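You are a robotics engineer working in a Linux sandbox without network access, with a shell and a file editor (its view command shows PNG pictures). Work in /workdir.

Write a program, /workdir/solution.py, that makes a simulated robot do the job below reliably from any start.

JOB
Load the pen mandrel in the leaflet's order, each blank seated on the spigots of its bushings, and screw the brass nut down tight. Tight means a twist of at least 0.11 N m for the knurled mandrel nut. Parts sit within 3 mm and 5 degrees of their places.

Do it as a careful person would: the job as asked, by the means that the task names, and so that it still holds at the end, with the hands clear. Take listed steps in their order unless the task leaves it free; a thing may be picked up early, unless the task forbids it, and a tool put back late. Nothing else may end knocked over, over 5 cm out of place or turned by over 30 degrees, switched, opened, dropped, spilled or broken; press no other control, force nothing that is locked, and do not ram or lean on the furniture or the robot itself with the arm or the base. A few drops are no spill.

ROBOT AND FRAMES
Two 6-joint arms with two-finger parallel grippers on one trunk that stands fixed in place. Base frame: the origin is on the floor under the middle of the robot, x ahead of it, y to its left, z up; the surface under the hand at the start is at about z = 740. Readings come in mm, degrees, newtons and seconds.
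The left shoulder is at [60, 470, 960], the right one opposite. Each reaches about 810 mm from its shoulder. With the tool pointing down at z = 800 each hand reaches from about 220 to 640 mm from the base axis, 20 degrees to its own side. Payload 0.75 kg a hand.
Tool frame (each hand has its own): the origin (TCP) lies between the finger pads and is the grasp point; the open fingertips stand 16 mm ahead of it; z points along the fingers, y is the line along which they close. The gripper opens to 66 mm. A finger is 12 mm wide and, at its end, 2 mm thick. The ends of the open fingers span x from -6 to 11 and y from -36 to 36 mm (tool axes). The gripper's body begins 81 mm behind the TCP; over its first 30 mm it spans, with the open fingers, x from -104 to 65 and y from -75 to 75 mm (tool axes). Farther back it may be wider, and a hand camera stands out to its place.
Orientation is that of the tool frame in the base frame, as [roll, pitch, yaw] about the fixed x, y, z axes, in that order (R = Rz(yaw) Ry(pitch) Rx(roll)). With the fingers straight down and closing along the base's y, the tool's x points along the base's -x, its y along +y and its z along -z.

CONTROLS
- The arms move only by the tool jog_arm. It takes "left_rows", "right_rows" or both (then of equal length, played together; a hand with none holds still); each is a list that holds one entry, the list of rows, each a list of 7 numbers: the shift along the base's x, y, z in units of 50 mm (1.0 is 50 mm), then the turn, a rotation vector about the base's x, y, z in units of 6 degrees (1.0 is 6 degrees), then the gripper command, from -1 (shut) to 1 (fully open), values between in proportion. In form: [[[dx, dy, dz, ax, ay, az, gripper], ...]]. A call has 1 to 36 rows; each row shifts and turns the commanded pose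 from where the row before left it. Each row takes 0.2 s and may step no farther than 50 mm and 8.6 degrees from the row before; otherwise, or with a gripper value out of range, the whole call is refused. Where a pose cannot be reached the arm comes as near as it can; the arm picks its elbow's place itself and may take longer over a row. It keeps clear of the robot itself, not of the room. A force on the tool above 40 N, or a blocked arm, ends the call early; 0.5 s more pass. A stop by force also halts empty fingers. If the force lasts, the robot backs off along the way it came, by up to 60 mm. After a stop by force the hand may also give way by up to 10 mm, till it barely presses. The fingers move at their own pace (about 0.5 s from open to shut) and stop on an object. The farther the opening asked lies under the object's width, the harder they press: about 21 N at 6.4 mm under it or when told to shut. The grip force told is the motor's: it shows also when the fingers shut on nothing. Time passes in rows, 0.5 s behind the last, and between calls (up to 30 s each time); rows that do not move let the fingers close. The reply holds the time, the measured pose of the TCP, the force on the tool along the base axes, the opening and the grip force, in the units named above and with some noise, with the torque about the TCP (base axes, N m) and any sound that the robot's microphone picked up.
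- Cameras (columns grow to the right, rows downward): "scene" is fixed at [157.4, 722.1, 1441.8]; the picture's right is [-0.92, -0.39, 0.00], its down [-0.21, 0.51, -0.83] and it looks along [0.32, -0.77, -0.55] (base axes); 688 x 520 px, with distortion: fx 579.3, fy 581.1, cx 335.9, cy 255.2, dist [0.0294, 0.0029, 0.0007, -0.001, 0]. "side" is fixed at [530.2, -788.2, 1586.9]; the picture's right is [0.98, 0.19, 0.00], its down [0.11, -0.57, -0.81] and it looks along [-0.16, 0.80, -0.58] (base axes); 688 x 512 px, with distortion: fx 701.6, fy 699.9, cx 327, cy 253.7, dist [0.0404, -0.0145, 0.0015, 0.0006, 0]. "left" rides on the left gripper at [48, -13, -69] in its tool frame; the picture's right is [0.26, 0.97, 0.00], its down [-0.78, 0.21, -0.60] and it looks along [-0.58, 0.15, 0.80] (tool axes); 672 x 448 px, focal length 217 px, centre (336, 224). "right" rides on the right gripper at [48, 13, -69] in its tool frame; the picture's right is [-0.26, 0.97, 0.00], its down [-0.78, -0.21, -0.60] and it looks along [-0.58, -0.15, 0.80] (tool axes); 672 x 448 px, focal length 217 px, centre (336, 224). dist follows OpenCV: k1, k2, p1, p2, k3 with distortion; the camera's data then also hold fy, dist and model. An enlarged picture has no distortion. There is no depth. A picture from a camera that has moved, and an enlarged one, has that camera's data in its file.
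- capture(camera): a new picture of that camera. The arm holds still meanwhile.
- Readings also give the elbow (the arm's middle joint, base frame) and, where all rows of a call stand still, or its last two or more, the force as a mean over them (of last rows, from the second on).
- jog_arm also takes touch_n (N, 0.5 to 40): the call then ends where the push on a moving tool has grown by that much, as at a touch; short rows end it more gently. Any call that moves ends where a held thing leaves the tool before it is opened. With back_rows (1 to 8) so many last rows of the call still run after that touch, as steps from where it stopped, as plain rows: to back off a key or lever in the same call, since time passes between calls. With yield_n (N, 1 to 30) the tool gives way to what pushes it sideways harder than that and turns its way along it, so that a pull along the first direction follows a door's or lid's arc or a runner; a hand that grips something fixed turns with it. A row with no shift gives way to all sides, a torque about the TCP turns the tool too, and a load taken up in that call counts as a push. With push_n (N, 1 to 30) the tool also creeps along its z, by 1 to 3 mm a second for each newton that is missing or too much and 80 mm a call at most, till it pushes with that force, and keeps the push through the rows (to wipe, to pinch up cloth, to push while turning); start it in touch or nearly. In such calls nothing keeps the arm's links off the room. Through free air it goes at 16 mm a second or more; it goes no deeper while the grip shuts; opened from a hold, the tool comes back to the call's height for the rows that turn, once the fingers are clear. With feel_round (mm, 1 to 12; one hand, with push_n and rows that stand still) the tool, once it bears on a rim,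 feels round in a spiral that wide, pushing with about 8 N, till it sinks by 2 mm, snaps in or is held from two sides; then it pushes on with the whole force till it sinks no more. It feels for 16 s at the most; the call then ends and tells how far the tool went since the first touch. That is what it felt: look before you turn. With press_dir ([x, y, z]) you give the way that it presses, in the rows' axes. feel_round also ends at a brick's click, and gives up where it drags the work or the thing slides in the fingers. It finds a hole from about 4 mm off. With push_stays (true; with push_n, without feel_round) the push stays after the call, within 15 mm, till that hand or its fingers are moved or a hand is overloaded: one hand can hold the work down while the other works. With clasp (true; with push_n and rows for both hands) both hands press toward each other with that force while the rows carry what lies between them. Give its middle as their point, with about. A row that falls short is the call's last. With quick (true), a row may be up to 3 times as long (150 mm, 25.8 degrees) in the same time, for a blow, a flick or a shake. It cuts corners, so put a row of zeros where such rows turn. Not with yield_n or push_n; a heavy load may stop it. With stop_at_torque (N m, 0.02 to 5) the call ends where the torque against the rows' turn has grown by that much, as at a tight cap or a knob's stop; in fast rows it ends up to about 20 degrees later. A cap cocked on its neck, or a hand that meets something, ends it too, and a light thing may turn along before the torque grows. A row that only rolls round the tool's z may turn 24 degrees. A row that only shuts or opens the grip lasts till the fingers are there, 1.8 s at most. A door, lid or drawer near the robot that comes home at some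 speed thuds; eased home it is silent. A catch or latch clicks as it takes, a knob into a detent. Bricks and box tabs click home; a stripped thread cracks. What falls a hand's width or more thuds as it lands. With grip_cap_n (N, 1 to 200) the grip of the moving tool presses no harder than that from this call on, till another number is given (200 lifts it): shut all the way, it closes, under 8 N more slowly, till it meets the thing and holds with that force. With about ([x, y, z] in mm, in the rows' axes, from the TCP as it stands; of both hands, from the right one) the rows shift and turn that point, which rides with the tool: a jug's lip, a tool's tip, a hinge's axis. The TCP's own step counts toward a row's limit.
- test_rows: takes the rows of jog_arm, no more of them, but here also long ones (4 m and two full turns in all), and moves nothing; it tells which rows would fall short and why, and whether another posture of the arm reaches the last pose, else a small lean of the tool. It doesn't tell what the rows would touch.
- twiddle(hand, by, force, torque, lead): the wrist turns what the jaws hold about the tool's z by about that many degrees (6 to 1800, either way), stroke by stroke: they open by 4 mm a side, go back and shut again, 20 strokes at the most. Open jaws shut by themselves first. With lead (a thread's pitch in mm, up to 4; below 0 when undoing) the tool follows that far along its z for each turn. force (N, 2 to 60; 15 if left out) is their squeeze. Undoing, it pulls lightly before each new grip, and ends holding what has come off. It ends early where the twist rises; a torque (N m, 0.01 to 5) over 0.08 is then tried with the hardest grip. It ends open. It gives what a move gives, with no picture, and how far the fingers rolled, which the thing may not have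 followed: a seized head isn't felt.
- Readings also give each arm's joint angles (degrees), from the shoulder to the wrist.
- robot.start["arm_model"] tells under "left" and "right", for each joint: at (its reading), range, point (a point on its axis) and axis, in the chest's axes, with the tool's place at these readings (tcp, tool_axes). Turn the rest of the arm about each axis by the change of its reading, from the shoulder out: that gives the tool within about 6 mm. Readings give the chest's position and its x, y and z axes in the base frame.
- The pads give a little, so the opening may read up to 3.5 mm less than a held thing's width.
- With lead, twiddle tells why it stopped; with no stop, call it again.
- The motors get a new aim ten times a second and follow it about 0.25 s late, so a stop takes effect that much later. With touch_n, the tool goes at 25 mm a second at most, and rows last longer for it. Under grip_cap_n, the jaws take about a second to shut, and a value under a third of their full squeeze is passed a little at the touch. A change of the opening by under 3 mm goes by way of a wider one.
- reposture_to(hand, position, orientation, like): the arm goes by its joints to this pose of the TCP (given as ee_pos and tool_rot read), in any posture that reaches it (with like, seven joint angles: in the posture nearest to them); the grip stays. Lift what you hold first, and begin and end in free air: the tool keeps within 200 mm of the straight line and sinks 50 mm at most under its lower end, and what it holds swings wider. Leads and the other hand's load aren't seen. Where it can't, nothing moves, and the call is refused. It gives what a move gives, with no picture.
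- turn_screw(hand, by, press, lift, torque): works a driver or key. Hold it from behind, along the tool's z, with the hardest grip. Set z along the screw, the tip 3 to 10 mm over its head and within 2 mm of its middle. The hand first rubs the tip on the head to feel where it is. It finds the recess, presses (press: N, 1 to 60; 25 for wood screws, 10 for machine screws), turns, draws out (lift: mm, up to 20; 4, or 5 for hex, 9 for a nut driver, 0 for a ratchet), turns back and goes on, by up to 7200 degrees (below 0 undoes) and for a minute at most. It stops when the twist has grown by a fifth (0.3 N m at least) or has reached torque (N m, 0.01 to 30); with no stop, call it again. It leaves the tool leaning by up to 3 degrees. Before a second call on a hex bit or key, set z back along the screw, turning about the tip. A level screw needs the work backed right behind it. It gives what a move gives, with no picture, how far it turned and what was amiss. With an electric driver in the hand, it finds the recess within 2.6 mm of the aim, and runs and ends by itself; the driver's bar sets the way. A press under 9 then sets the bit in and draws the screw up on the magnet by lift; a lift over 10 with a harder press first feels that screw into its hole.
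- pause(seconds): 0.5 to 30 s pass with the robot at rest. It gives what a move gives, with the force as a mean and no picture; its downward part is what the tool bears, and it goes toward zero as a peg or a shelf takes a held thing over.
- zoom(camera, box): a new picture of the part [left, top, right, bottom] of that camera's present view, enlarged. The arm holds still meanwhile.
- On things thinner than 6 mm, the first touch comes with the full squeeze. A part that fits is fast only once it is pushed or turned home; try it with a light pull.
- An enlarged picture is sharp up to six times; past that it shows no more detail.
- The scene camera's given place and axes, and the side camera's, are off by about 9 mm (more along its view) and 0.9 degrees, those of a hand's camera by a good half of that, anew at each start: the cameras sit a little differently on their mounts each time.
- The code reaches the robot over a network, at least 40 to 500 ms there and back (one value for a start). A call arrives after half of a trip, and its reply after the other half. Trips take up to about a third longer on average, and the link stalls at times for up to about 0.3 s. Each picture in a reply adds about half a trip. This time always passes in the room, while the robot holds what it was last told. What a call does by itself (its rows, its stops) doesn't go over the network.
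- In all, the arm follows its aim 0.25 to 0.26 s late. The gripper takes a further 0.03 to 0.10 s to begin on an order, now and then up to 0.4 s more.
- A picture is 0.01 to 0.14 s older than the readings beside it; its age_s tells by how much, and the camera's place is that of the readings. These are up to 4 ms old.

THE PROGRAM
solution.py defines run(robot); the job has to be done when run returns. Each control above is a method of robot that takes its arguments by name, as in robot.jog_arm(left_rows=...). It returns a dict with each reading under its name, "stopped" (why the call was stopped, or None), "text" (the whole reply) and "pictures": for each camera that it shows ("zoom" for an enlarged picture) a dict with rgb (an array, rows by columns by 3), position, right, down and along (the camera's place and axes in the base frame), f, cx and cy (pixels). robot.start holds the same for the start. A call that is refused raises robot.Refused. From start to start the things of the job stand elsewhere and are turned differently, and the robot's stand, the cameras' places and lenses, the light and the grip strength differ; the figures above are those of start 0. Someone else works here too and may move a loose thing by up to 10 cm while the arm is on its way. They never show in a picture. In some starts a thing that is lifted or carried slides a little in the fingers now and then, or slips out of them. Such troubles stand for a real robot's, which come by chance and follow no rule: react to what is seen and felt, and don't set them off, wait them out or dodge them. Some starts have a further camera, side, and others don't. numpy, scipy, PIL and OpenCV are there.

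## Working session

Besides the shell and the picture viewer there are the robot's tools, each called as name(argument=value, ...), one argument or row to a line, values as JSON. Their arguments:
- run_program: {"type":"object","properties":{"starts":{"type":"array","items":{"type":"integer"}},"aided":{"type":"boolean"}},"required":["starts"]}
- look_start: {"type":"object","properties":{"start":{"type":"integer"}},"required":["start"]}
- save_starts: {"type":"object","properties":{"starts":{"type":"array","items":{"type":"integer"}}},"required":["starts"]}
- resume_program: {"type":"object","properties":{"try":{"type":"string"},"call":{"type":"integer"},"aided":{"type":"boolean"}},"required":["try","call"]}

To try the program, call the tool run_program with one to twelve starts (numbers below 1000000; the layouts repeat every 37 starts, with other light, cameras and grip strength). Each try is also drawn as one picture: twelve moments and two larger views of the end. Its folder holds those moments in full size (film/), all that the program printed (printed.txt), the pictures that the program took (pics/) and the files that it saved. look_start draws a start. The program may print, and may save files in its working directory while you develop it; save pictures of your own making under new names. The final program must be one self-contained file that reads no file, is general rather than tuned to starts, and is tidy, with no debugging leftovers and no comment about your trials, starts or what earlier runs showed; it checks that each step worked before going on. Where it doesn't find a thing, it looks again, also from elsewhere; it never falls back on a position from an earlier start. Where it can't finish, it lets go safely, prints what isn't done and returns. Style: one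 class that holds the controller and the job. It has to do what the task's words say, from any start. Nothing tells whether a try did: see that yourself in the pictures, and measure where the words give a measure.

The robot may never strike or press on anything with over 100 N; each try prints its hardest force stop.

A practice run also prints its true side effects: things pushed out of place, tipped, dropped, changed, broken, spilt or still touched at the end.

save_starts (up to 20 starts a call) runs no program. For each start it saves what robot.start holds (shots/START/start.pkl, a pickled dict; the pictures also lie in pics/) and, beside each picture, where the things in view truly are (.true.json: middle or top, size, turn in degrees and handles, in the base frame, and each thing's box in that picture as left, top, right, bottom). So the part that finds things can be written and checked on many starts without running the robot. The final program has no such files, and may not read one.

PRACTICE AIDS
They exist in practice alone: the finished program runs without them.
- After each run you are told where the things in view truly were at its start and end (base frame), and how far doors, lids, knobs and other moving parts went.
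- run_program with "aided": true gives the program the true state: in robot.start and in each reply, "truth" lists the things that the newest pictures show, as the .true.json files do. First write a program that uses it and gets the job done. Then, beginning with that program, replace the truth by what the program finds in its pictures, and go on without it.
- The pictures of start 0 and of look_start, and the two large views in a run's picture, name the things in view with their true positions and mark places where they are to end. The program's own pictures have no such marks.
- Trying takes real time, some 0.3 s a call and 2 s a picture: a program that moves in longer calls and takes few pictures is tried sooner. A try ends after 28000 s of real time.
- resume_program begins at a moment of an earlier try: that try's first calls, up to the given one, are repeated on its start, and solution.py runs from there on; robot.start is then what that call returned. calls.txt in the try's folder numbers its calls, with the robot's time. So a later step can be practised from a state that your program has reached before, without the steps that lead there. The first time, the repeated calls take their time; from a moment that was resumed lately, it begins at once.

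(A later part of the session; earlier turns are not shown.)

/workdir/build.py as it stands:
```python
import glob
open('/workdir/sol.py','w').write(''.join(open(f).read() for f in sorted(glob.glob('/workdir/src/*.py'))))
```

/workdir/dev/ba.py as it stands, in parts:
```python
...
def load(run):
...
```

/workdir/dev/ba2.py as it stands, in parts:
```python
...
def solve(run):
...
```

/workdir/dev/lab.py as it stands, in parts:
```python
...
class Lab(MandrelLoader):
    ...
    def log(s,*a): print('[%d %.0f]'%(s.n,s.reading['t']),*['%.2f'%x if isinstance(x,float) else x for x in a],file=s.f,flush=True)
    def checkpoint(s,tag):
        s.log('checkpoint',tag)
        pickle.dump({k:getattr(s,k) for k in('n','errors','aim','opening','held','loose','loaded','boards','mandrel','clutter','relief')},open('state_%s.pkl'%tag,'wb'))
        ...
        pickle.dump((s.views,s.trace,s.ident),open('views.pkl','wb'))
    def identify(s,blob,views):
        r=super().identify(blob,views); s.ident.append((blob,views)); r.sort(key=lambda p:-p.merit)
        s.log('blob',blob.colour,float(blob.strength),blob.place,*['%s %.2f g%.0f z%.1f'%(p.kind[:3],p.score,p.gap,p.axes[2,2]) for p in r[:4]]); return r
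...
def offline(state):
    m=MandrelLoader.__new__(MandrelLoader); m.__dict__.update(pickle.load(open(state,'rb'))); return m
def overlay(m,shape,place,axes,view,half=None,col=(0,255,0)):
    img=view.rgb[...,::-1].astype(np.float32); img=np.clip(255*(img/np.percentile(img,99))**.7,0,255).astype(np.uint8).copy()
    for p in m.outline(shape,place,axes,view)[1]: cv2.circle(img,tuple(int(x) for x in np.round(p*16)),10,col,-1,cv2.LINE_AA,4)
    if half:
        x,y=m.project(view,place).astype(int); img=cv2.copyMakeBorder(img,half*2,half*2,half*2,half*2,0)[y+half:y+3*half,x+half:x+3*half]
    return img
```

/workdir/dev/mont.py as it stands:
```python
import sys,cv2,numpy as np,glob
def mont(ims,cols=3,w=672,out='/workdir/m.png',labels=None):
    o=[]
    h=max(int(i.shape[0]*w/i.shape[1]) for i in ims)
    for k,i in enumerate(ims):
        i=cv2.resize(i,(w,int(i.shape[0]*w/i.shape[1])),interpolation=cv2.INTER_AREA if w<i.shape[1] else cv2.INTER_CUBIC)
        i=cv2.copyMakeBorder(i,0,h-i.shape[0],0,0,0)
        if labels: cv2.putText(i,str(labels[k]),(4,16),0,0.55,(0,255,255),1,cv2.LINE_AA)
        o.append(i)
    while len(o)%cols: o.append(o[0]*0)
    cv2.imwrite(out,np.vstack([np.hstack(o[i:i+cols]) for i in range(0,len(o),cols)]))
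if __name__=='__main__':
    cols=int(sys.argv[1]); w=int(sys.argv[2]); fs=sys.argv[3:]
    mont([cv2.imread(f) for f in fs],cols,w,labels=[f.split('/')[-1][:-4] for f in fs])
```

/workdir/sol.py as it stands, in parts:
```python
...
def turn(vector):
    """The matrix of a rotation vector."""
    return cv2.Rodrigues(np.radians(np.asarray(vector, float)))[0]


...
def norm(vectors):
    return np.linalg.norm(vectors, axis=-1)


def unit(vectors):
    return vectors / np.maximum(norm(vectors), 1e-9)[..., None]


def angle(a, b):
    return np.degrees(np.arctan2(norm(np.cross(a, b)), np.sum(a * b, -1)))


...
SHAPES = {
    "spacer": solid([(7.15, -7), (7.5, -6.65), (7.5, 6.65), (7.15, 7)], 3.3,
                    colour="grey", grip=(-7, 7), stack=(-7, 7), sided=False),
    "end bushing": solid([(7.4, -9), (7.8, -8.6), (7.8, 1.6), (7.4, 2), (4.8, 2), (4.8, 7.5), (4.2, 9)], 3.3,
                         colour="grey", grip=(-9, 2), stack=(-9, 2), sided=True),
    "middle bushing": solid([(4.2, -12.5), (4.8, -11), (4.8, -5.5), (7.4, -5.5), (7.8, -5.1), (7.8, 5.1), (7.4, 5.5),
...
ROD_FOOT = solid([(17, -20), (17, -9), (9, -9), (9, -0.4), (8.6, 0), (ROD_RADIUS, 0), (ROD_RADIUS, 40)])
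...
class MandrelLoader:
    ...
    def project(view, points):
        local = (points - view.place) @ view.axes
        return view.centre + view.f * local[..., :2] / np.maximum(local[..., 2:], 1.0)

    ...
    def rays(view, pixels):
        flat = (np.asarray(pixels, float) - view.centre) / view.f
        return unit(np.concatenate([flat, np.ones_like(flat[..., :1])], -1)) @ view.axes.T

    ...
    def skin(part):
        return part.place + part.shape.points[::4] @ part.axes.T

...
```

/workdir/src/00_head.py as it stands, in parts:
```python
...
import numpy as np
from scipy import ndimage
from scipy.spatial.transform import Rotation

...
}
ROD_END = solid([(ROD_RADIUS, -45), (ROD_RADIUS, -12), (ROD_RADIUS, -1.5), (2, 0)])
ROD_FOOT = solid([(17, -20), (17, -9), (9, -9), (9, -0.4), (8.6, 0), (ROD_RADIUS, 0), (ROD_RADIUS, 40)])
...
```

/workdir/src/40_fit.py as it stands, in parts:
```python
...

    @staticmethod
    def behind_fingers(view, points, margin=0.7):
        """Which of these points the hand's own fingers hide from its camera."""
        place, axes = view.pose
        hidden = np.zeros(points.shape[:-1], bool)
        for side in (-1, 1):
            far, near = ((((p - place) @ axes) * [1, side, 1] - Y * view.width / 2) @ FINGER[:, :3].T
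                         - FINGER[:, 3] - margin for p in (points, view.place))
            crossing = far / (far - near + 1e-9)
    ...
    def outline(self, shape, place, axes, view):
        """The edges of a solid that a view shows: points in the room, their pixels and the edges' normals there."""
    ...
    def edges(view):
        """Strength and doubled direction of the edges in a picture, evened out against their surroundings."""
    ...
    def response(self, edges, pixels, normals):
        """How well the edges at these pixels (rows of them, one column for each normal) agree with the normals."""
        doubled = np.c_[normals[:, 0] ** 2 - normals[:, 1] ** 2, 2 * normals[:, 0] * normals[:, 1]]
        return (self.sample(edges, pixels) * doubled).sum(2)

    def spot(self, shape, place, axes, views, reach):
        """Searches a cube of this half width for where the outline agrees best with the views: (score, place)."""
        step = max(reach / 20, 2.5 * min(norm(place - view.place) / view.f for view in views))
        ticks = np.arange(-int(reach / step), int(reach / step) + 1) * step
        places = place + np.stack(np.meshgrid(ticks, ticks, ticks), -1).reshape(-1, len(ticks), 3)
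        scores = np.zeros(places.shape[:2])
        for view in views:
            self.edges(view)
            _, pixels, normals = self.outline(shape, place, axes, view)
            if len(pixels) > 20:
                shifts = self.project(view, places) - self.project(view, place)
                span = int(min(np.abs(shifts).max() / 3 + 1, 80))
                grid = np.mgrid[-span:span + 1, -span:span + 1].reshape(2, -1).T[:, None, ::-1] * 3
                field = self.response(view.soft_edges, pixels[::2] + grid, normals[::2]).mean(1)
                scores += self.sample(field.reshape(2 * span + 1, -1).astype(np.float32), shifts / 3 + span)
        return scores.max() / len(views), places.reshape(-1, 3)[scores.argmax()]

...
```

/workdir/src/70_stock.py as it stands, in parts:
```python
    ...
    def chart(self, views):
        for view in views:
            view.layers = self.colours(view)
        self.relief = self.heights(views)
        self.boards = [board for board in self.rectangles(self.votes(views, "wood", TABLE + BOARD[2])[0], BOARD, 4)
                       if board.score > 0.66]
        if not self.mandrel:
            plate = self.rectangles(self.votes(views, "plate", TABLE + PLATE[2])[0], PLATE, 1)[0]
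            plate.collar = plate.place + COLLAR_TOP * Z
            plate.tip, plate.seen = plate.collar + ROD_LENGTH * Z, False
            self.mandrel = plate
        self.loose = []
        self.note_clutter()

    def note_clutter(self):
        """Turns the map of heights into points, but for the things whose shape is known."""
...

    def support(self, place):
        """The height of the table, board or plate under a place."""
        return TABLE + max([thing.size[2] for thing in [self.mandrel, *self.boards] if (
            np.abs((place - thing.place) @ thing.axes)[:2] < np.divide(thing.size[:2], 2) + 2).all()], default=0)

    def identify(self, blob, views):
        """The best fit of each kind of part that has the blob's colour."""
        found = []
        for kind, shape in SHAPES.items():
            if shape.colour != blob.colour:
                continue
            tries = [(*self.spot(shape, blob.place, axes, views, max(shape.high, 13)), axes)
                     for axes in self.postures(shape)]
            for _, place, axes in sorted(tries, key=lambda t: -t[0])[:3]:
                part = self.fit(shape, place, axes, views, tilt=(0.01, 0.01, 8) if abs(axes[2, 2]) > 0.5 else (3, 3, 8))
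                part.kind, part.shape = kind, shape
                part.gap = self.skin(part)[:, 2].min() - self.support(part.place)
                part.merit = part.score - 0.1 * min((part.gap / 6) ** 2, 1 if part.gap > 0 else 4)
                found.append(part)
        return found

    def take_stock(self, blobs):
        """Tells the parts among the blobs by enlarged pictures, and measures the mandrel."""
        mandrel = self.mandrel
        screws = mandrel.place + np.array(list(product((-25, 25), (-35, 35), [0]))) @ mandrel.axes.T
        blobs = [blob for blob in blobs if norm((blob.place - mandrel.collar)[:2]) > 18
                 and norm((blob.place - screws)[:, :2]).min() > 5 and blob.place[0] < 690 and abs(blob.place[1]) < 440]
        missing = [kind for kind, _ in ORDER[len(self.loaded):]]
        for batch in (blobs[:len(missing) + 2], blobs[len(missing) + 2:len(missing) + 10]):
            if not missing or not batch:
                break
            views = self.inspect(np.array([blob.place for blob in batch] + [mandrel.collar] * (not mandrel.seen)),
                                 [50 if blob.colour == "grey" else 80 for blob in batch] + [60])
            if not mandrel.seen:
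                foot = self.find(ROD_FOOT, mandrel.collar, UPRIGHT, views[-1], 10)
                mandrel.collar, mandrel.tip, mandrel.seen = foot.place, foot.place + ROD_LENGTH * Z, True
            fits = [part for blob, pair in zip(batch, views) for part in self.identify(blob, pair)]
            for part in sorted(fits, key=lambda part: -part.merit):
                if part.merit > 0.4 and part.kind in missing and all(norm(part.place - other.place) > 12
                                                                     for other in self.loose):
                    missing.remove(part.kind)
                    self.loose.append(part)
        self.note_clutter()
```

```bash
cd /workdir; cat runs/018_start12/log.txt runs/018_start4/log.txt | cut -c1-170 | head -70; cat > dev/t13.py <<'E'
from lab import *
from mont import mont
ims=[]
for d in sys.argv[1:]:
    V,_,I=pickle.load(open(f'/workdir/runs/{d}/views.pkl','rb')); m=offline(f'/workdir/runs/{d}/state_survey.pkl')
    for b,vs in I[:11]:
        r=sorted(m.identify(b,vs),key=lambda p:-p.merit)[0]
        for v in vs: ims.append(overlay(m,r.shape,r.place,r.axes,v,80 if b.colour=='grey' else 120))
mont(ims,11,160)
E
cd dev; python3 t13.py 018_start12 018_start4
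```

```text
[77 146] blob grey 0.76 [344.  52. 758.] mid 0.53 g1 z1.0 end 0.47 g1 z-1.0 end 0.52 g8 z1.0 spa 0.45 g5 z1.0
[77 146] blob grey 0.71 [238. 336. 746.] spa 0.79 g-1 z1.0 end 0.61 g-5 z-1.0 spa 0.51 g-2 z0.0 spa 0.51 g-2 z0.0
[77 146] blob yellow 0.70 [ 402. -112.  754.] nut 0.78 g2 z1.0 nut 0.39 g6 z-1.0 yel 0.20 g-2 z0.0 nut 0.16 g-3 z0.1
[77 146] blob purple 0.69 [420.  38. 754.] pur 0.87 g2 z1.0 pur 0.87 g2 z1.0 pur 0.36 g2 z1.0
[77 146] blob yellow 0.69 [328. 206. 774.] yel 0.88 g1 z1.0 yel 0.88 g1 z1.0 yel 0.88 g1 z1.0 nut 0.18 g16 z-0.1
[77 146] blob grey 0.67 [440. 338. 758.] end 0.62 g0 z1.0 mid 0.63 g-7 z1.0 spa 0.42 g4 z1.0 end 0.34 g0 z-1.0
[77 146] blob grey 0.67 [346. -80. 750.] spa 0.82 g2 z1.0 end 0.58 g-3 z-1.0 end 0.35 g-4 z1.0 spa 0.32 g-3 z-0.0
[77 146] blob grey 0.64 [408. -32. 774.] end 0.76 g2 z-1.0 spa 0.61 g6 z1.0 mid 0.41 g2 z1.0 end 0.41 g9 z1.0
[77 146] blob grey 0.63 [310. -30. 766.] was 0.89 g9 z1.0 spa 0.31 g4 z-0.0 spa 0.28 g4 z0.0 spa 0.28 g4 z-0.0
[77 146] blob grey 0.52 [ 556. -196.  746.] spa 0.29 g7 z-0.0 end 0.22 g4 z-0.0 end 0.23 g11 z0.0 end 0.17 g4 z-1.0
[77 146] blob grey 0.52 [574. -38. 746.] mid 0.14 g-1 z0.0 end 0.15 g2 z-0.0 mid 0.13 g-1 z0.0 was 0.12 g3 z1.0
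[77 146] checkpoint survey
[77 146] yellow blank [328.5 206.4 762.7] [-0. -0.  1.]
[77 146] purple blank [420.   37.5 767.7] [-0.  0.  1.]
[77 146] spacer [346.3 -79.5 748.6] [-0.  0.  1.]
[77 146] spacer [238.  336.1 746. ] [0. 0. 1.]
[77 146] washer [311.4 -31.6 769.7] [0. 0. 1.]
[77 146] nut [ 403.1 -113.1  749.8] [-0. -0.  1.]
[77 146] end bushing [407.1 -31.6 768.5] [ 0. -0. -1.]
[77 146] end bushing [441.4 338.6 749.5] [-0.  0.  1.]
[77 146] middle bushing [344.4  52.5 753.6] [-0.  0.  1.]
[77 146] collar [398.7 118.3 770.1]
[75 130] blob grey 0.73 [284. -40. 746.] spa 0.60 g6 z1.0 spa 0.37 g-1 z-0.0 end 0.36 g-2 z-1.0 spa 0.34 g2 z0.0
[75 130] blob grey 0.70 [494. -82. 746.] end 0.48 g2 z0.0 end 0.48 g2 z0.0 spa 0.39 g2 z-0.0 spa 0.37 g1 z-0.2
[75 130] blob grey 0.70 [408. -76. 758.] end 0.25 g0 z1.0 end 0.25 g2 z-1.0 spa 0.23 g2 z-0.0 end 0.23 g3 z-0.1
[75 130] blob grey 0.67 [ 456. -156.  774.] end 0.47 g1 z-1.0 spa 0.50 g5 z1.0 mid 0.29 g1 z1.0 spa 0.27 g3 z-0.0
[75 130] blob yellow 0.67 [ 382. -232.  770.] yel 0.46 g-1 z1.0 yel 0.45 g-1 z1.0 yel 0.45 g-1 z1.0 nut 0.23 g26 z-1.0
[75 130] blob purple 0.65 [ 572. -156.  750.] pur 0.97 g-1 z1.0 pur 0.97 g-1 z1.0 pur 0.30 g1 z1.0
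[75 130] blob grey 0.64 [ 362. -164.  766.] was 0.68 g7 z1.0 spa 0.30 g2 z-0.0 spa 0.26 g2 z-0.0 spa 0.25 g-3 z0.0
[75 130] blob grey 0.58 [ 340. -274.  762.] spa 0.46 g14 z1.0 end 0.43 g10 z-1.0 spa 0.34 g8 z0.1 end 0.22 g2 z0.1
[75 130] blob grey 0.57 [476. 434. 766.] spa 0.23 g9 z-0.0 end 0.19 g14 z0.0 spa 0.12 g5 z0.0 mid 0.15 g13 z0.0
[75 130] blob grey 0.56 [512. 330. 746.] spa 0.21 g2 z0.0 spa 0.19 g3 z0.0 end 0.16 g3 z-0.0 spa 0.23 g11 z-0.0
[75 130] blob grey 0.55 [434. 330. 746.] spa 0.27 g3 z0.0 spa 0.27 g3 z0.0 was 0.17 g-1 z1.0 end 0.20 g4 z0.0
[103 207] blob grey 0.52 [282. 418. 746.] spa 0.20 g8 z0.1 spa 0.32 g-9 z0.0 spa 0.30 g-9 z0.0 end 0.11 g12 z-0.1
[103 207] blob grey 0.50 [628. 340. 746.] end 0.29 g2 z-0.1 end 0.32 g16 z-0.1 spa 0.21 g2 z0.1 end 0.28 g9 z0.1
[103 207] blob yellow 0.50 [ 336. -262.  750.] nut 0.50 g0 z1.0 nut 0.36 g1 z-1.0 nut 0.25 g-4 z-0.0 yel 0.22 g-2 z1.0
[103 207] blob grey 0.48 [660. 202. 746.] spa 0.24 g1 z-0.0 spa 0.20 g3 z0.0 end 0.17 g2 z-1.0 end 0.19 g3 z1.0
[103 207] blob grey 0.48 [ 600. -346.  746.] spa 0.19 g-3 z-0.1 end 0.18 g4 z0.0 spa 0.23 g11 z-0.0 spa 0.22 g12 z-0.0
[103 207] blob grey 0.45 [ 600. -414.  746.] mid 0.12 g1 z1.0 was 0.21 g7 z1.0 spa 0.15 g4 z0.0 end 0.16 g5 z-1.0
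[103 207] blob grey 0.45 [ 628. -206.  754.] spa 0.25 g-2 z-0.0 spa 0.25 g8 z-0.0 spa 0.25 g9 z-0.0 mid 0.16 g-3 z-0.1
[103 207] blob grey 0.43 [348. 398. 754.] end 0.14 g-3 z-0.1 spa 0.11 g2 z0.0 mid 0.10 g-2 z-0.1 spa 0.06 g-2 z0.0
[103 207] checkpoint survey
[103 207] purple blank [ 572.4 -155.5  765. ] [-0. -0.  1.]
[103 207] washer [ 359.7 -164.2  767.4] [0. 0. 1.]
[103 207] spacer [284.6 -42.5 753.3] [0. 0. 1.]
[103 207] end bushing [492.3 -82.2 749.7] [ 1.  -0.1  0. ]
[103 207] end bushing [ 453.9 -155.3  768. ] [ 0. -0. -1.]
[103 207] yellow blank [ 381.4 -232.9  760.5] [0. 0. 1.]
[103 207] nut [ 337.3 -262.1  748.3] [-0. -0.  1.]
[103 207] collar [444.8 -29.4 771.1]
```

View /workdir/m.png

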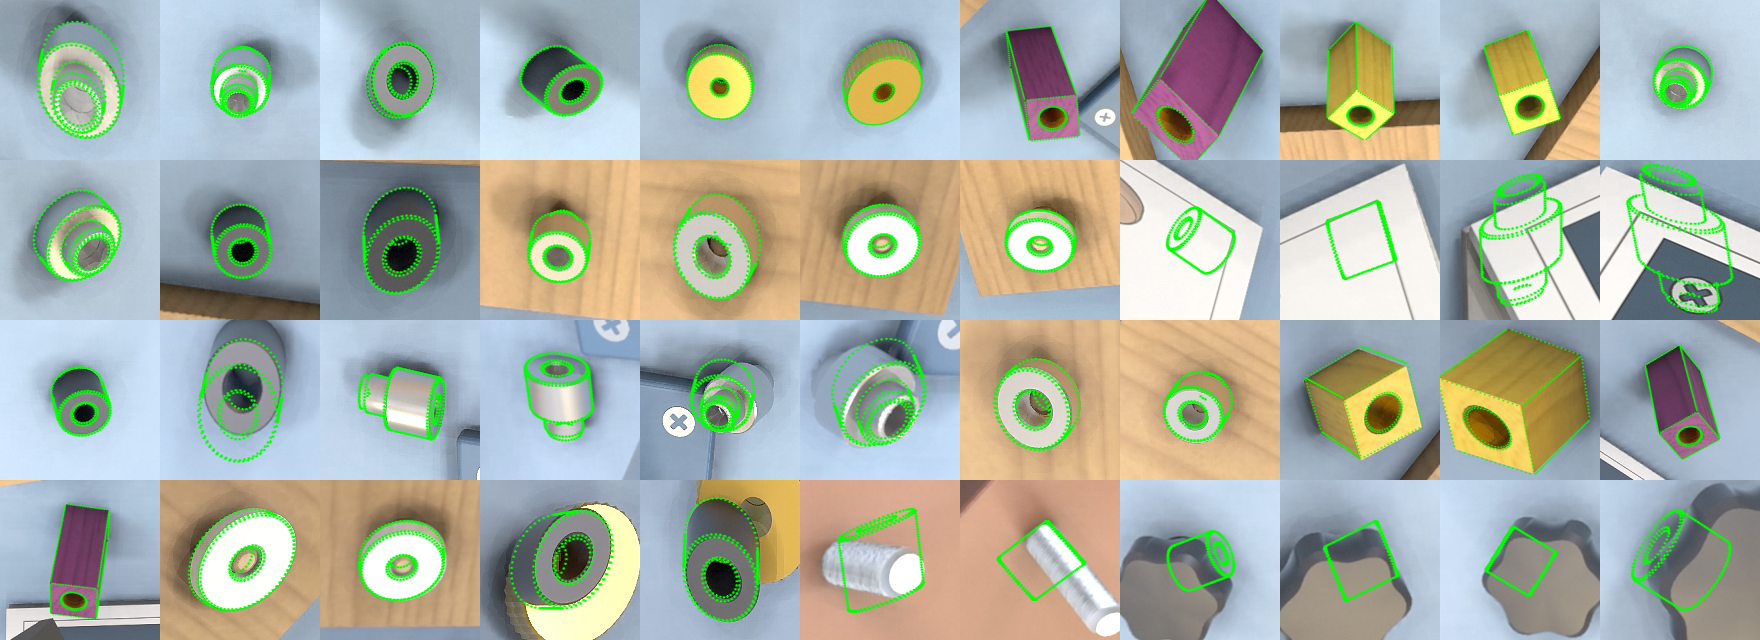

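```bash
cd /workdir; python3 - <<'E'
s=open('src/40_fit.py').read()
i=s.index('    def spot(')
s=s[:i]+'''    def spot(self, shape, place, axes, view, reach):
        """Searches this far round a place for where the outline agrees best with a view: (score, place)."""
        self.edges(view)
        distance, best = norm(place - view.place), (0.0, place)
        step = 4 * distance ** 2 / view.f / max(shape.radius, shape.high)
        span = int(reach * view.f / distance / 3) + 1
        shifts = np.mgrid[-span:span + 1, -span:span + 1].reshape(2, -1).T * 3
        for depth in np.arange(-int(reach / step), int(reach / step) + 1) * step:
            start = place + depth * unit(place - view.place)
            _, pixels, normals = self.outline(shape, start, axes, view)
            if len(pixels) > 20:
                scores = self.response(view.soft_edges, pixels[::2] + shifts[:, None], normals[::2]).mean(1)
                if scores.max() > best[0]:
                    ray = self.rays(view, self.project(view, start) + shifts[scores.argmax()])
                    best = scores.max(), view.place + (distance + depth) * ray
        return best

    def fit(self, shape, places, axes, views, tilt=0.01, shift=8.0):
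        """Draws a solid's outline from where each view shows it onto the nearest edges.

        It may shift and turn by about so much in doing it, and each view may be a little off its known aim.
        """
        across = [UPRIGHT * 1.01 - np.outer(*[unit(p - view.place)] * 2) for p, view in zip(places, views)]
        place = np.linalg.solve(sum(across), sum(a @ p for a, p in zip(across, places)))
        moved = np.r_[np.zeros(6), np.ravel([self.project(v, p) - self.project(v, place) for p, v in zip(places, views)])]
        give = np.repeat([0.004 * view.f if len(views) > 1 else 0.01 for view in views], 2)
        stiffness = np.diag(np.r_[np.broadcast_to(shift, 3), np.broadcast_to(tilt, 3), give] ** -2.0)
        for width in (5, 4, 3, 3, 2, 2, 1.5, 1.5, 1, 1, 1):
            normal, pull, scores = stiffness.copy(), -stiffness @ moved, np.zeros(len(views))
            offsets = np.linspace(-2.5, 2.5, 21) * width
            for i, view in enumerate(views):
                world, pixels, normals = self.outline(shape, place, axes, view)
                if len(pixels) < 20:
                    continue
                own = slice(6 + 2 * i, 8 + 2 * i)
                found = self.response(self.edges(view), pixels + moved[own] + offsets[:, None, None] * normals, normals)
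                weights = np.maximum(found, 0) ** 4 * np.exp(-0.5 * (offsets[:, None] / width) ** 2)
                total = weights.sum(0) + 1e-9
                slopes = np.zeros((len(moved), len(pixels)))
                slopes[own] = normals.T
                for row, motion in enumerate([*UPRIGHT, *(np.cross(np.radians(a), world - place) for a in UPRIGHT)]):
                    slopes[row] = ((self.project(view, world + 0.01 * motion) - pixels) * normals).sum(1) / 0.01
                weighted = slopes * total / (total + 0.1) / (2 * width) ** 2
                normal += weighted @ slopes.T
                pull += weighted @ (offsets @ weights / total)
                scores[i] = found[10].mean()
            step = 1.3 * np.linalg.solve(normal, pull)
            moved, place, axes = moved + step, place + step[:3], turn(step[3:6]) @ axes
        return Record(shape=shape, place=place, axes=axes, score=scores.mean())

    def find(self, shape, place, postures, views, reach, keep=1, **options):
        """Spots a solid near a place in each of these postures, fits the likeliest and returns the best."""
        tries = [([self.spot(shape, place, axes, view, reach) for view in views], axes) for axes in postures]
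        tries.sort(key=lambda spots: -sum(score for score, _ in spots[0]))
        fits = [self.fit(shape, [p for _, p in spots], axes, views, **options) for spots, axes in tries[:keep]]
        return max(fits, key=lambda found: found.score)

'''
open('src/40_fit.py','w').write(s)
s=open('src/70_stock.py').read()
i=s.index('    @staticmethod\n    def postures'); j=s.index('    def support')
s=s[:i]+'''    @staticmethod
    def postures(shape, tilts):
        """The ways in which a part can rest with its axis so far from the vertical."""
        return [turn(Z * heading) @ turn(Y * tilt) for tilt in tilts if shape.sided or tilt <= 90
                for heading in range(0, (90 if shape.square else 1) if tilt % 180 == 0 else
                                     180 if tilt == 90 and not shape.sided else 360, 15)]

'''+s[j:]
i=s.index('    def identify('); j=s.index('    def take_stock')
s=s[:i]+'''    def identify(self, blob, views):
        """The best fits of the kinds of part that have the blob's colour: standing or lying, else askew."""
        found = []
        for groups in ([(0,), (180,), (90,)], [(25, 45, 65, 115, 135, 155)]):
            for (kind, shape), tilts in product(SHAPES.items(), groups):
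                if shape.colour != blob.colour or not self.postures(shape, tilts):
                    continue
                part = self.find(shape, blob.place, self.postures(shape, tilts), views, max(0.7 * shape.high, 10),
                                 keep=2, tilt=8)
                part.kind, part.gap = kind, self.skin(part)[:, 2].min() - self.support(part.place)
                part.merit = part.score - 0.1 * min((part.gap / 6) ** 2, 1 if part.gap > 0 else 4)
                found.append(part)
            if max(part.score for part in found) > 0.52 or blob.strength < 0.55:
                break
        return found

'''+s[j:]
s=s.replace("self.find(ROD_FOOT, mandrel.collar, UPRIGHT, views[-1], 10)","self.find(ROD_FOOT, mandrel.collar, [UPRIGHT], views[-1], 10)")
open('src/70_stock.py','w').write(s)
E
python3 build.py; cat > dev/t13.py <<'E'
from lab import *
from mont import mont
ims=[]
for d in sys.argv[1:]:
    V,_,I=pickle.load(open(f'/workdir/runs/{d}/views.pkl','rb')); m=offline(f'/workdir/runs/{d}/state_survey.pkl'); t=time.time()
    for b,vs in I[:10]:
        R=sorted(m.identify(b,vs),key=lambda p:-p.merit); r=R[0]
        print(b.place[:2],vs[0].hand[0]+vs[1].hand[0],r.place,*['%s %.2f g%.0f t%.0f'%(p.kind[:3],p.score,p.gap,angle(p.axes[:,2],Z)) for p in R[:3]])
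    print(time.time()-t,m.errors)
E
cd dev; python3 t13.py 018_start12 018_start4 | cut -c1-250
```

```text
[344.  52.] rl [344.4  53.  752.2] end 0.61 g3 t0 mid 0.62 g-4 t0 end 0.53 g-4 t179
[238. 336.] ll [238.1 337.8 742. ] spa 0.78 g-5 t1 spa 0.54 g-2 t89 was 0.30 g1 t8
[ 402. -112.] rl [ 403.3 -113.   746.7] nut 0.80 g-1 t0 nut 0.45 g3 t175 nut 0.22 g2 t74
[420.  38.] rl [420.8  37.1 765.2] pur 0.95 g-1 t1 pur 0.26 g20 t82
[328. 206.] rl [328.5 208.6 760.3] yel 0.94 g-2 t1 yel 0.35 g16 t93 nut 0.24 g31 t177
[440. 338.] ll [442.  339.7 746.3] end 0.67 g-3 t0 spa 0.50 g-0 t6 mid 0.67 g-9 t1
[346. -80.] rl [346.3 -79.5 747.9] spa 0.83 g1 t0 end 0.64 g-9 t179 spa 0.33 g3 t90
[408. -32.] rl [407.3 -31.2 766.6] end 0.77 g-0 t179 spa 0.64 g10 t5 mid 0.41 g0 t2
[310. -30.] rl [311.7 -32.  771. ] was 0.92 g10 t1 was 0.39 g6 t82 end 0.29 g-5 t11
[ 556. -196.] rr [ 562.5 -186.5  743.3] was 0.37 g-7 t90 end 0.17 g-1 t176 spa 0.26 g17 t95
8.997918844223022 {'left': array([ 0.4, -0.1, -0.1, -1.5,  0.2, -2.1, -1.6, -1.5, -1.8,  0.6, -0.3, -0.2]), 'right': array([ 0.1, -0.1, -0.4, -0.4,  1. ,  1.1, -1.9,  0.3, -1.3, -0.1,  0.2,  0.1])}
[284. -40.] rl [284.3 -40.3 747.5] spa 0.89 g0 t1 end 0.65 g-5 t178 was 0.39 g0 t14
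[494. -82.] rl [493.2 -81.8 747.3] end 0.60 g-1 t90 spa 0.48 g6 t90 was 0.35 g-4 t15
[408. -76.] rl [403.5 -76.2 751.7] end 0.58 g2 t157 end 0.54 g4 t20 mid 0.50 g-2 t20
[ 456. -156.] rr [ 454.6 -154.1  764.5] end 0.69 g-3 t178 spa 0.69 g10 t5 end 0.34 g2 t5
[ 382. -232.] rr [ 382.2 -232.6  759.8] yel 0.86 g-2 t0 nut 0.24 g29 t178 yel 0.16 g4 t90
[ 572. -156.] rr [ 572.2 -155.3  764.9] pur 1.00 g-1 t0 pur 0.22 g-3 t91
[ 362. -164.] rl [ 359.5 -163.3  769.3] was 0.85 g9 t0 was 0.38 g1 t89 spa 0.29 g4 t92
[ 340. -274.] rr [ 338.7 -271.2  762.1] spa 0.79 g15 t0 end 0.57 g7 t174 end 0.34 g13 t2
[476. 434.] ll [474.9 429.6 773.4] was 0.40 g23 t90 was 0.23 g1 t64 mid 0.15 g0 t86
[512. 330.] ll [506.1 333.1 750.2] spa 0.24 g0 t62 spa 0.24 g2 t4 was 0.24 g-3 t90
15.123993396759033 {'left': array([-0.7, -0.1,  0. ,  0.7, -1.1,  1.2,  0.5,  1.5, -1.2, -0.2,  0.1,  0.1]), 'right': array([-1.3,  0.1,  0.2,  2.2,  1.9, -2.5,  2.5, -0.8,  2.1,  0.1, -0.3, -0.2])}
```

```bash
cd /workdir
python3 - <<'E'
s=open('src/40_fit.py').read()
i=s.index('    def fit('); j=s.index('    def find(')
s=s[:i]+'''    def fit(self, shape, places, axes, views, tilt=0.01, shift=8.0, prior=None):
        """Draws a solid's outline from where each view shows it onto the nearest edges.

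        It may turn, and shift from the prior place, by about so much; its size and each view's aim may be a little off.
        """
        across = [UPRIGHT * 1.01 - np.outer(*[unit(p - view.place)] * 2) for p, view in zip(places, views)]
        place = np.linalg.solve(sum(across), sum(a @ p for a, p in zip(across, places)))
        aims = [self.project(view, p) - self.project(view, place) for p, view in zip(places, views)]
        moved = np.r_[np.zeros(3) if prior is None else place - prior, np.zeros(4), np.ravel(aims)]
        give = np.repeat([0.003 * view.f if len(views) > 1 else 0.01 for view in views], 2)
        stiffness = np.diag(np.r_[np.broadcast_to(shift, 3), np.broadcast_to(tilt, 3), SIZE_GIVE, give] ** -2.0)
        for width in (5, 4, 3, 3, 2, 2, 1.5, 1.5, 1, 1, 1):
            normal, pull, scores = stiffness.copy(), -stiffness @ moved, np.zeros(len(views))
            offsets = np.linspace(-2.5, 2.5, 21) * width
            for i, view in enumerate(views):
                world, pixels, normals = self.outline(shape, place, axes, view)
                if len(pixels) < 20:
                    continue
                spokes, own = world - place, slice(7 + 2 * i, 9 + 2 * i)
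                drawn = self.project(view, world + moved[6] * spokes) + moved[own]
                found = self.response(self.edges(view), drawn + offsets[:, None, None] * normals, normals)
                weights = np.maximum(found, 0) ** 4 * np.exp(-0.5 * (offsets[:, None] / width) ** 2)
                total = weights.sum(0) + 1e-9
                slopes = np.zeros((len(moved), len(pixels)))
                slopes[own] = normals.T
                for row, motion in enumerate([*UPRIGHT, *(np.cross(np.radians(a), spokes) for a in UPRIGHT), spokes]):
                    slopes[row] = ((self.project(view, world + 0.01 * motion) - pixels) * normals).sum(1) / 0.01
                weighted = slopes * total / (total + 0.1) / (2 * width) ** 2
                normal += weighted @ slopes.T
                pull += weighted @ (offsets @ weights / total)
                scores[i] = found[10].mean()
            step = 1.3 * np.linalg.solve(normal, pull)
            moved, place, axes = moved + step, place + step[:3], turn(step[3:6]) @ axes
        return Record(shape=shape, place=place, axes=axes, score=scores.mean(), size=moved[6])

'''+s[j:]
open('src/40_fit.py','w').write(s)
s=open('src/00_head.py').read()
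s=s.replace("from scipy import ndimage\n","from scipy import ndimage, optimize\n")
s=s.replace("ROD_END = ","SIZE_GIVE = 0.015\nROD_END = ")
open('src/00_head.py','w').write(s)
s=open('src/70_stock.py').read()
i=s.index('            fits = [part for blob'); j=s.index('        self.note_clutter()\n',i)
s=s[:i]+'''            things = []
            for blob, pair in zip(batch, views):
                fits = sorted(self.identify(blob, pair), key=lambda part: -part.merit)
                if all(norm(fits[0].place - other.place) > 9 for other in self.loose + [thing[0] for thing in things]):
                    things.append(fits)
            table = [[next((part for part in fits if part.kind == kind and part.merit > 0.38), None)
                      for kind in missing] for fits in things]
            merits = np.array([[part.merit if part else 0 for part in row] for row in table]).reshape(-1, len(missing))
            for row, column in zip(*optimize.linear_sum_assignment(merits, maximize=True)):
                if table[row][column]:
                    self.loose.append(table[row][column])
                    missing.remove(self.loose[-1].kind)
'''+s[j:]
s=s.replace("if shape.colour != blob.colour or not self.postures(shape, tilts):","if shape.colour != blob.colour or not self.postures(shape, tilts) or kind == \"washer\" and tilts[0] > 30:")
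open('src/70_stock.py','w').write(s)
E
python3 build.py; cd dev; sed -i "s/'%s %.2f g%.0f t%.0f'%(p.kind\[:3\],p.score,p.gap,angle(p.axes\[:,2\],Z)) for p in R\[:3\]/'%s %.2f g%.0f t%.0f s%.1f'%(p.kind[:3],p.score,p.gap,angle(p.axes[:,2],Z),p.size*100) for p in R[:2]/; s/,m.errors)/)/; s/I\[:10\]/I[:9]/" t13.py; python3 t13.py 018_start12 018_start4 | cut -c1-150
```

```text
[344.  52.] rl [344.4  52.2 753.1] mid 0.61 g1 t1 s-1.9 end 0.54 g1 t179 s-1.8
[238. 336.] ll [238.1 337.  744.1] spa 0.78 g-3 t1 s-0.7 spa 0.54 g-2 t89 s-0.0
[ 402. -112.] rl [ 403.2 -112.6  750. ] nut 0.80 g2 t0 s-1.0 nut 0.44 g4 t175 s-0.5
[420.  38.] rl [420.   37.2 766.9] pur 0.95 g1 t1 s-0.6 pur 0.26 g21 t83 s-0.4
[328. 206.] rl [328.3 207.  762.4] yel 0.94 g0 t1 s-0.7 yel 0.33 g21 t93 s-1.9
[440. 338.] ll [441.4 338.7 749.1] end 0.66 g0 t0 s-1.1 mid 0.67 g-7 t1 s-1.0
[346. -80.] rl [346.3 -79.3 748.8] spa 0.83 g2 t0 s-0.4 end 0.72 g-3 t179 s-3.2
[408. -32.] rl [407.  -31.5 767.9] end 0.77 g1 t179 s-0.5 spa 0.68 g4 t5 s2.8
[310. -30.] rl [311.3 -31.7 769.5] was 0.92 g9 t0 s0.7 spa 0.34 g5 t86 s3.4
9.90097713470459
[284. -40.] rl [284.5 -40.  749.3] spa 0.89 g2 t1 s-0.7 end 0.71 g-2 t177 s-2.4
[494. -82.] rl [492.6 -82.1 749. ] end 0.60 g1 t90 s-0.6 spa 0.46 g3 t90 s0.3
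[408. -76.] rl [403.5 -76.  751.9] end 0.58 g2 t157 s-0.1 mid 0.52 g1 t20 s-1.6
[ 456. -156.] rr [ 454.  -154.7  767. ] end 0.69 g-0 t178 s-0.9 spa 0.69 g7 t5 s1.0
[ 382. -232.] rr [ 381.7 -232.7  760.8] yel 0.86 g-1 t0 s-0.5 nut 0.25 g26 t179 s4.2
[ 572. -156.] rr [ 571.9 -155.5  765.5] pur 1.00 g-1 t0 s-0.2 pur 0.25 g-1 t89 s3.1
[ 362. -164.] rl [ 359.8 -163.9  767.1] was 0.85 g7 t0 s1.0 spa 0.26 g2 t93 s2.3
[ 340. -274.] rr [ 339.2 -271.4  761.1] spa 0.80 g14 t0 s0.7 end 0.56 g8 t174 s-0.3
[476. 434.] ll [481.5 439.1 753.3] was 0.23 g3 t64 s-0.8 spa 0.18 g3 t8 s1.0
10.69236969947815
```

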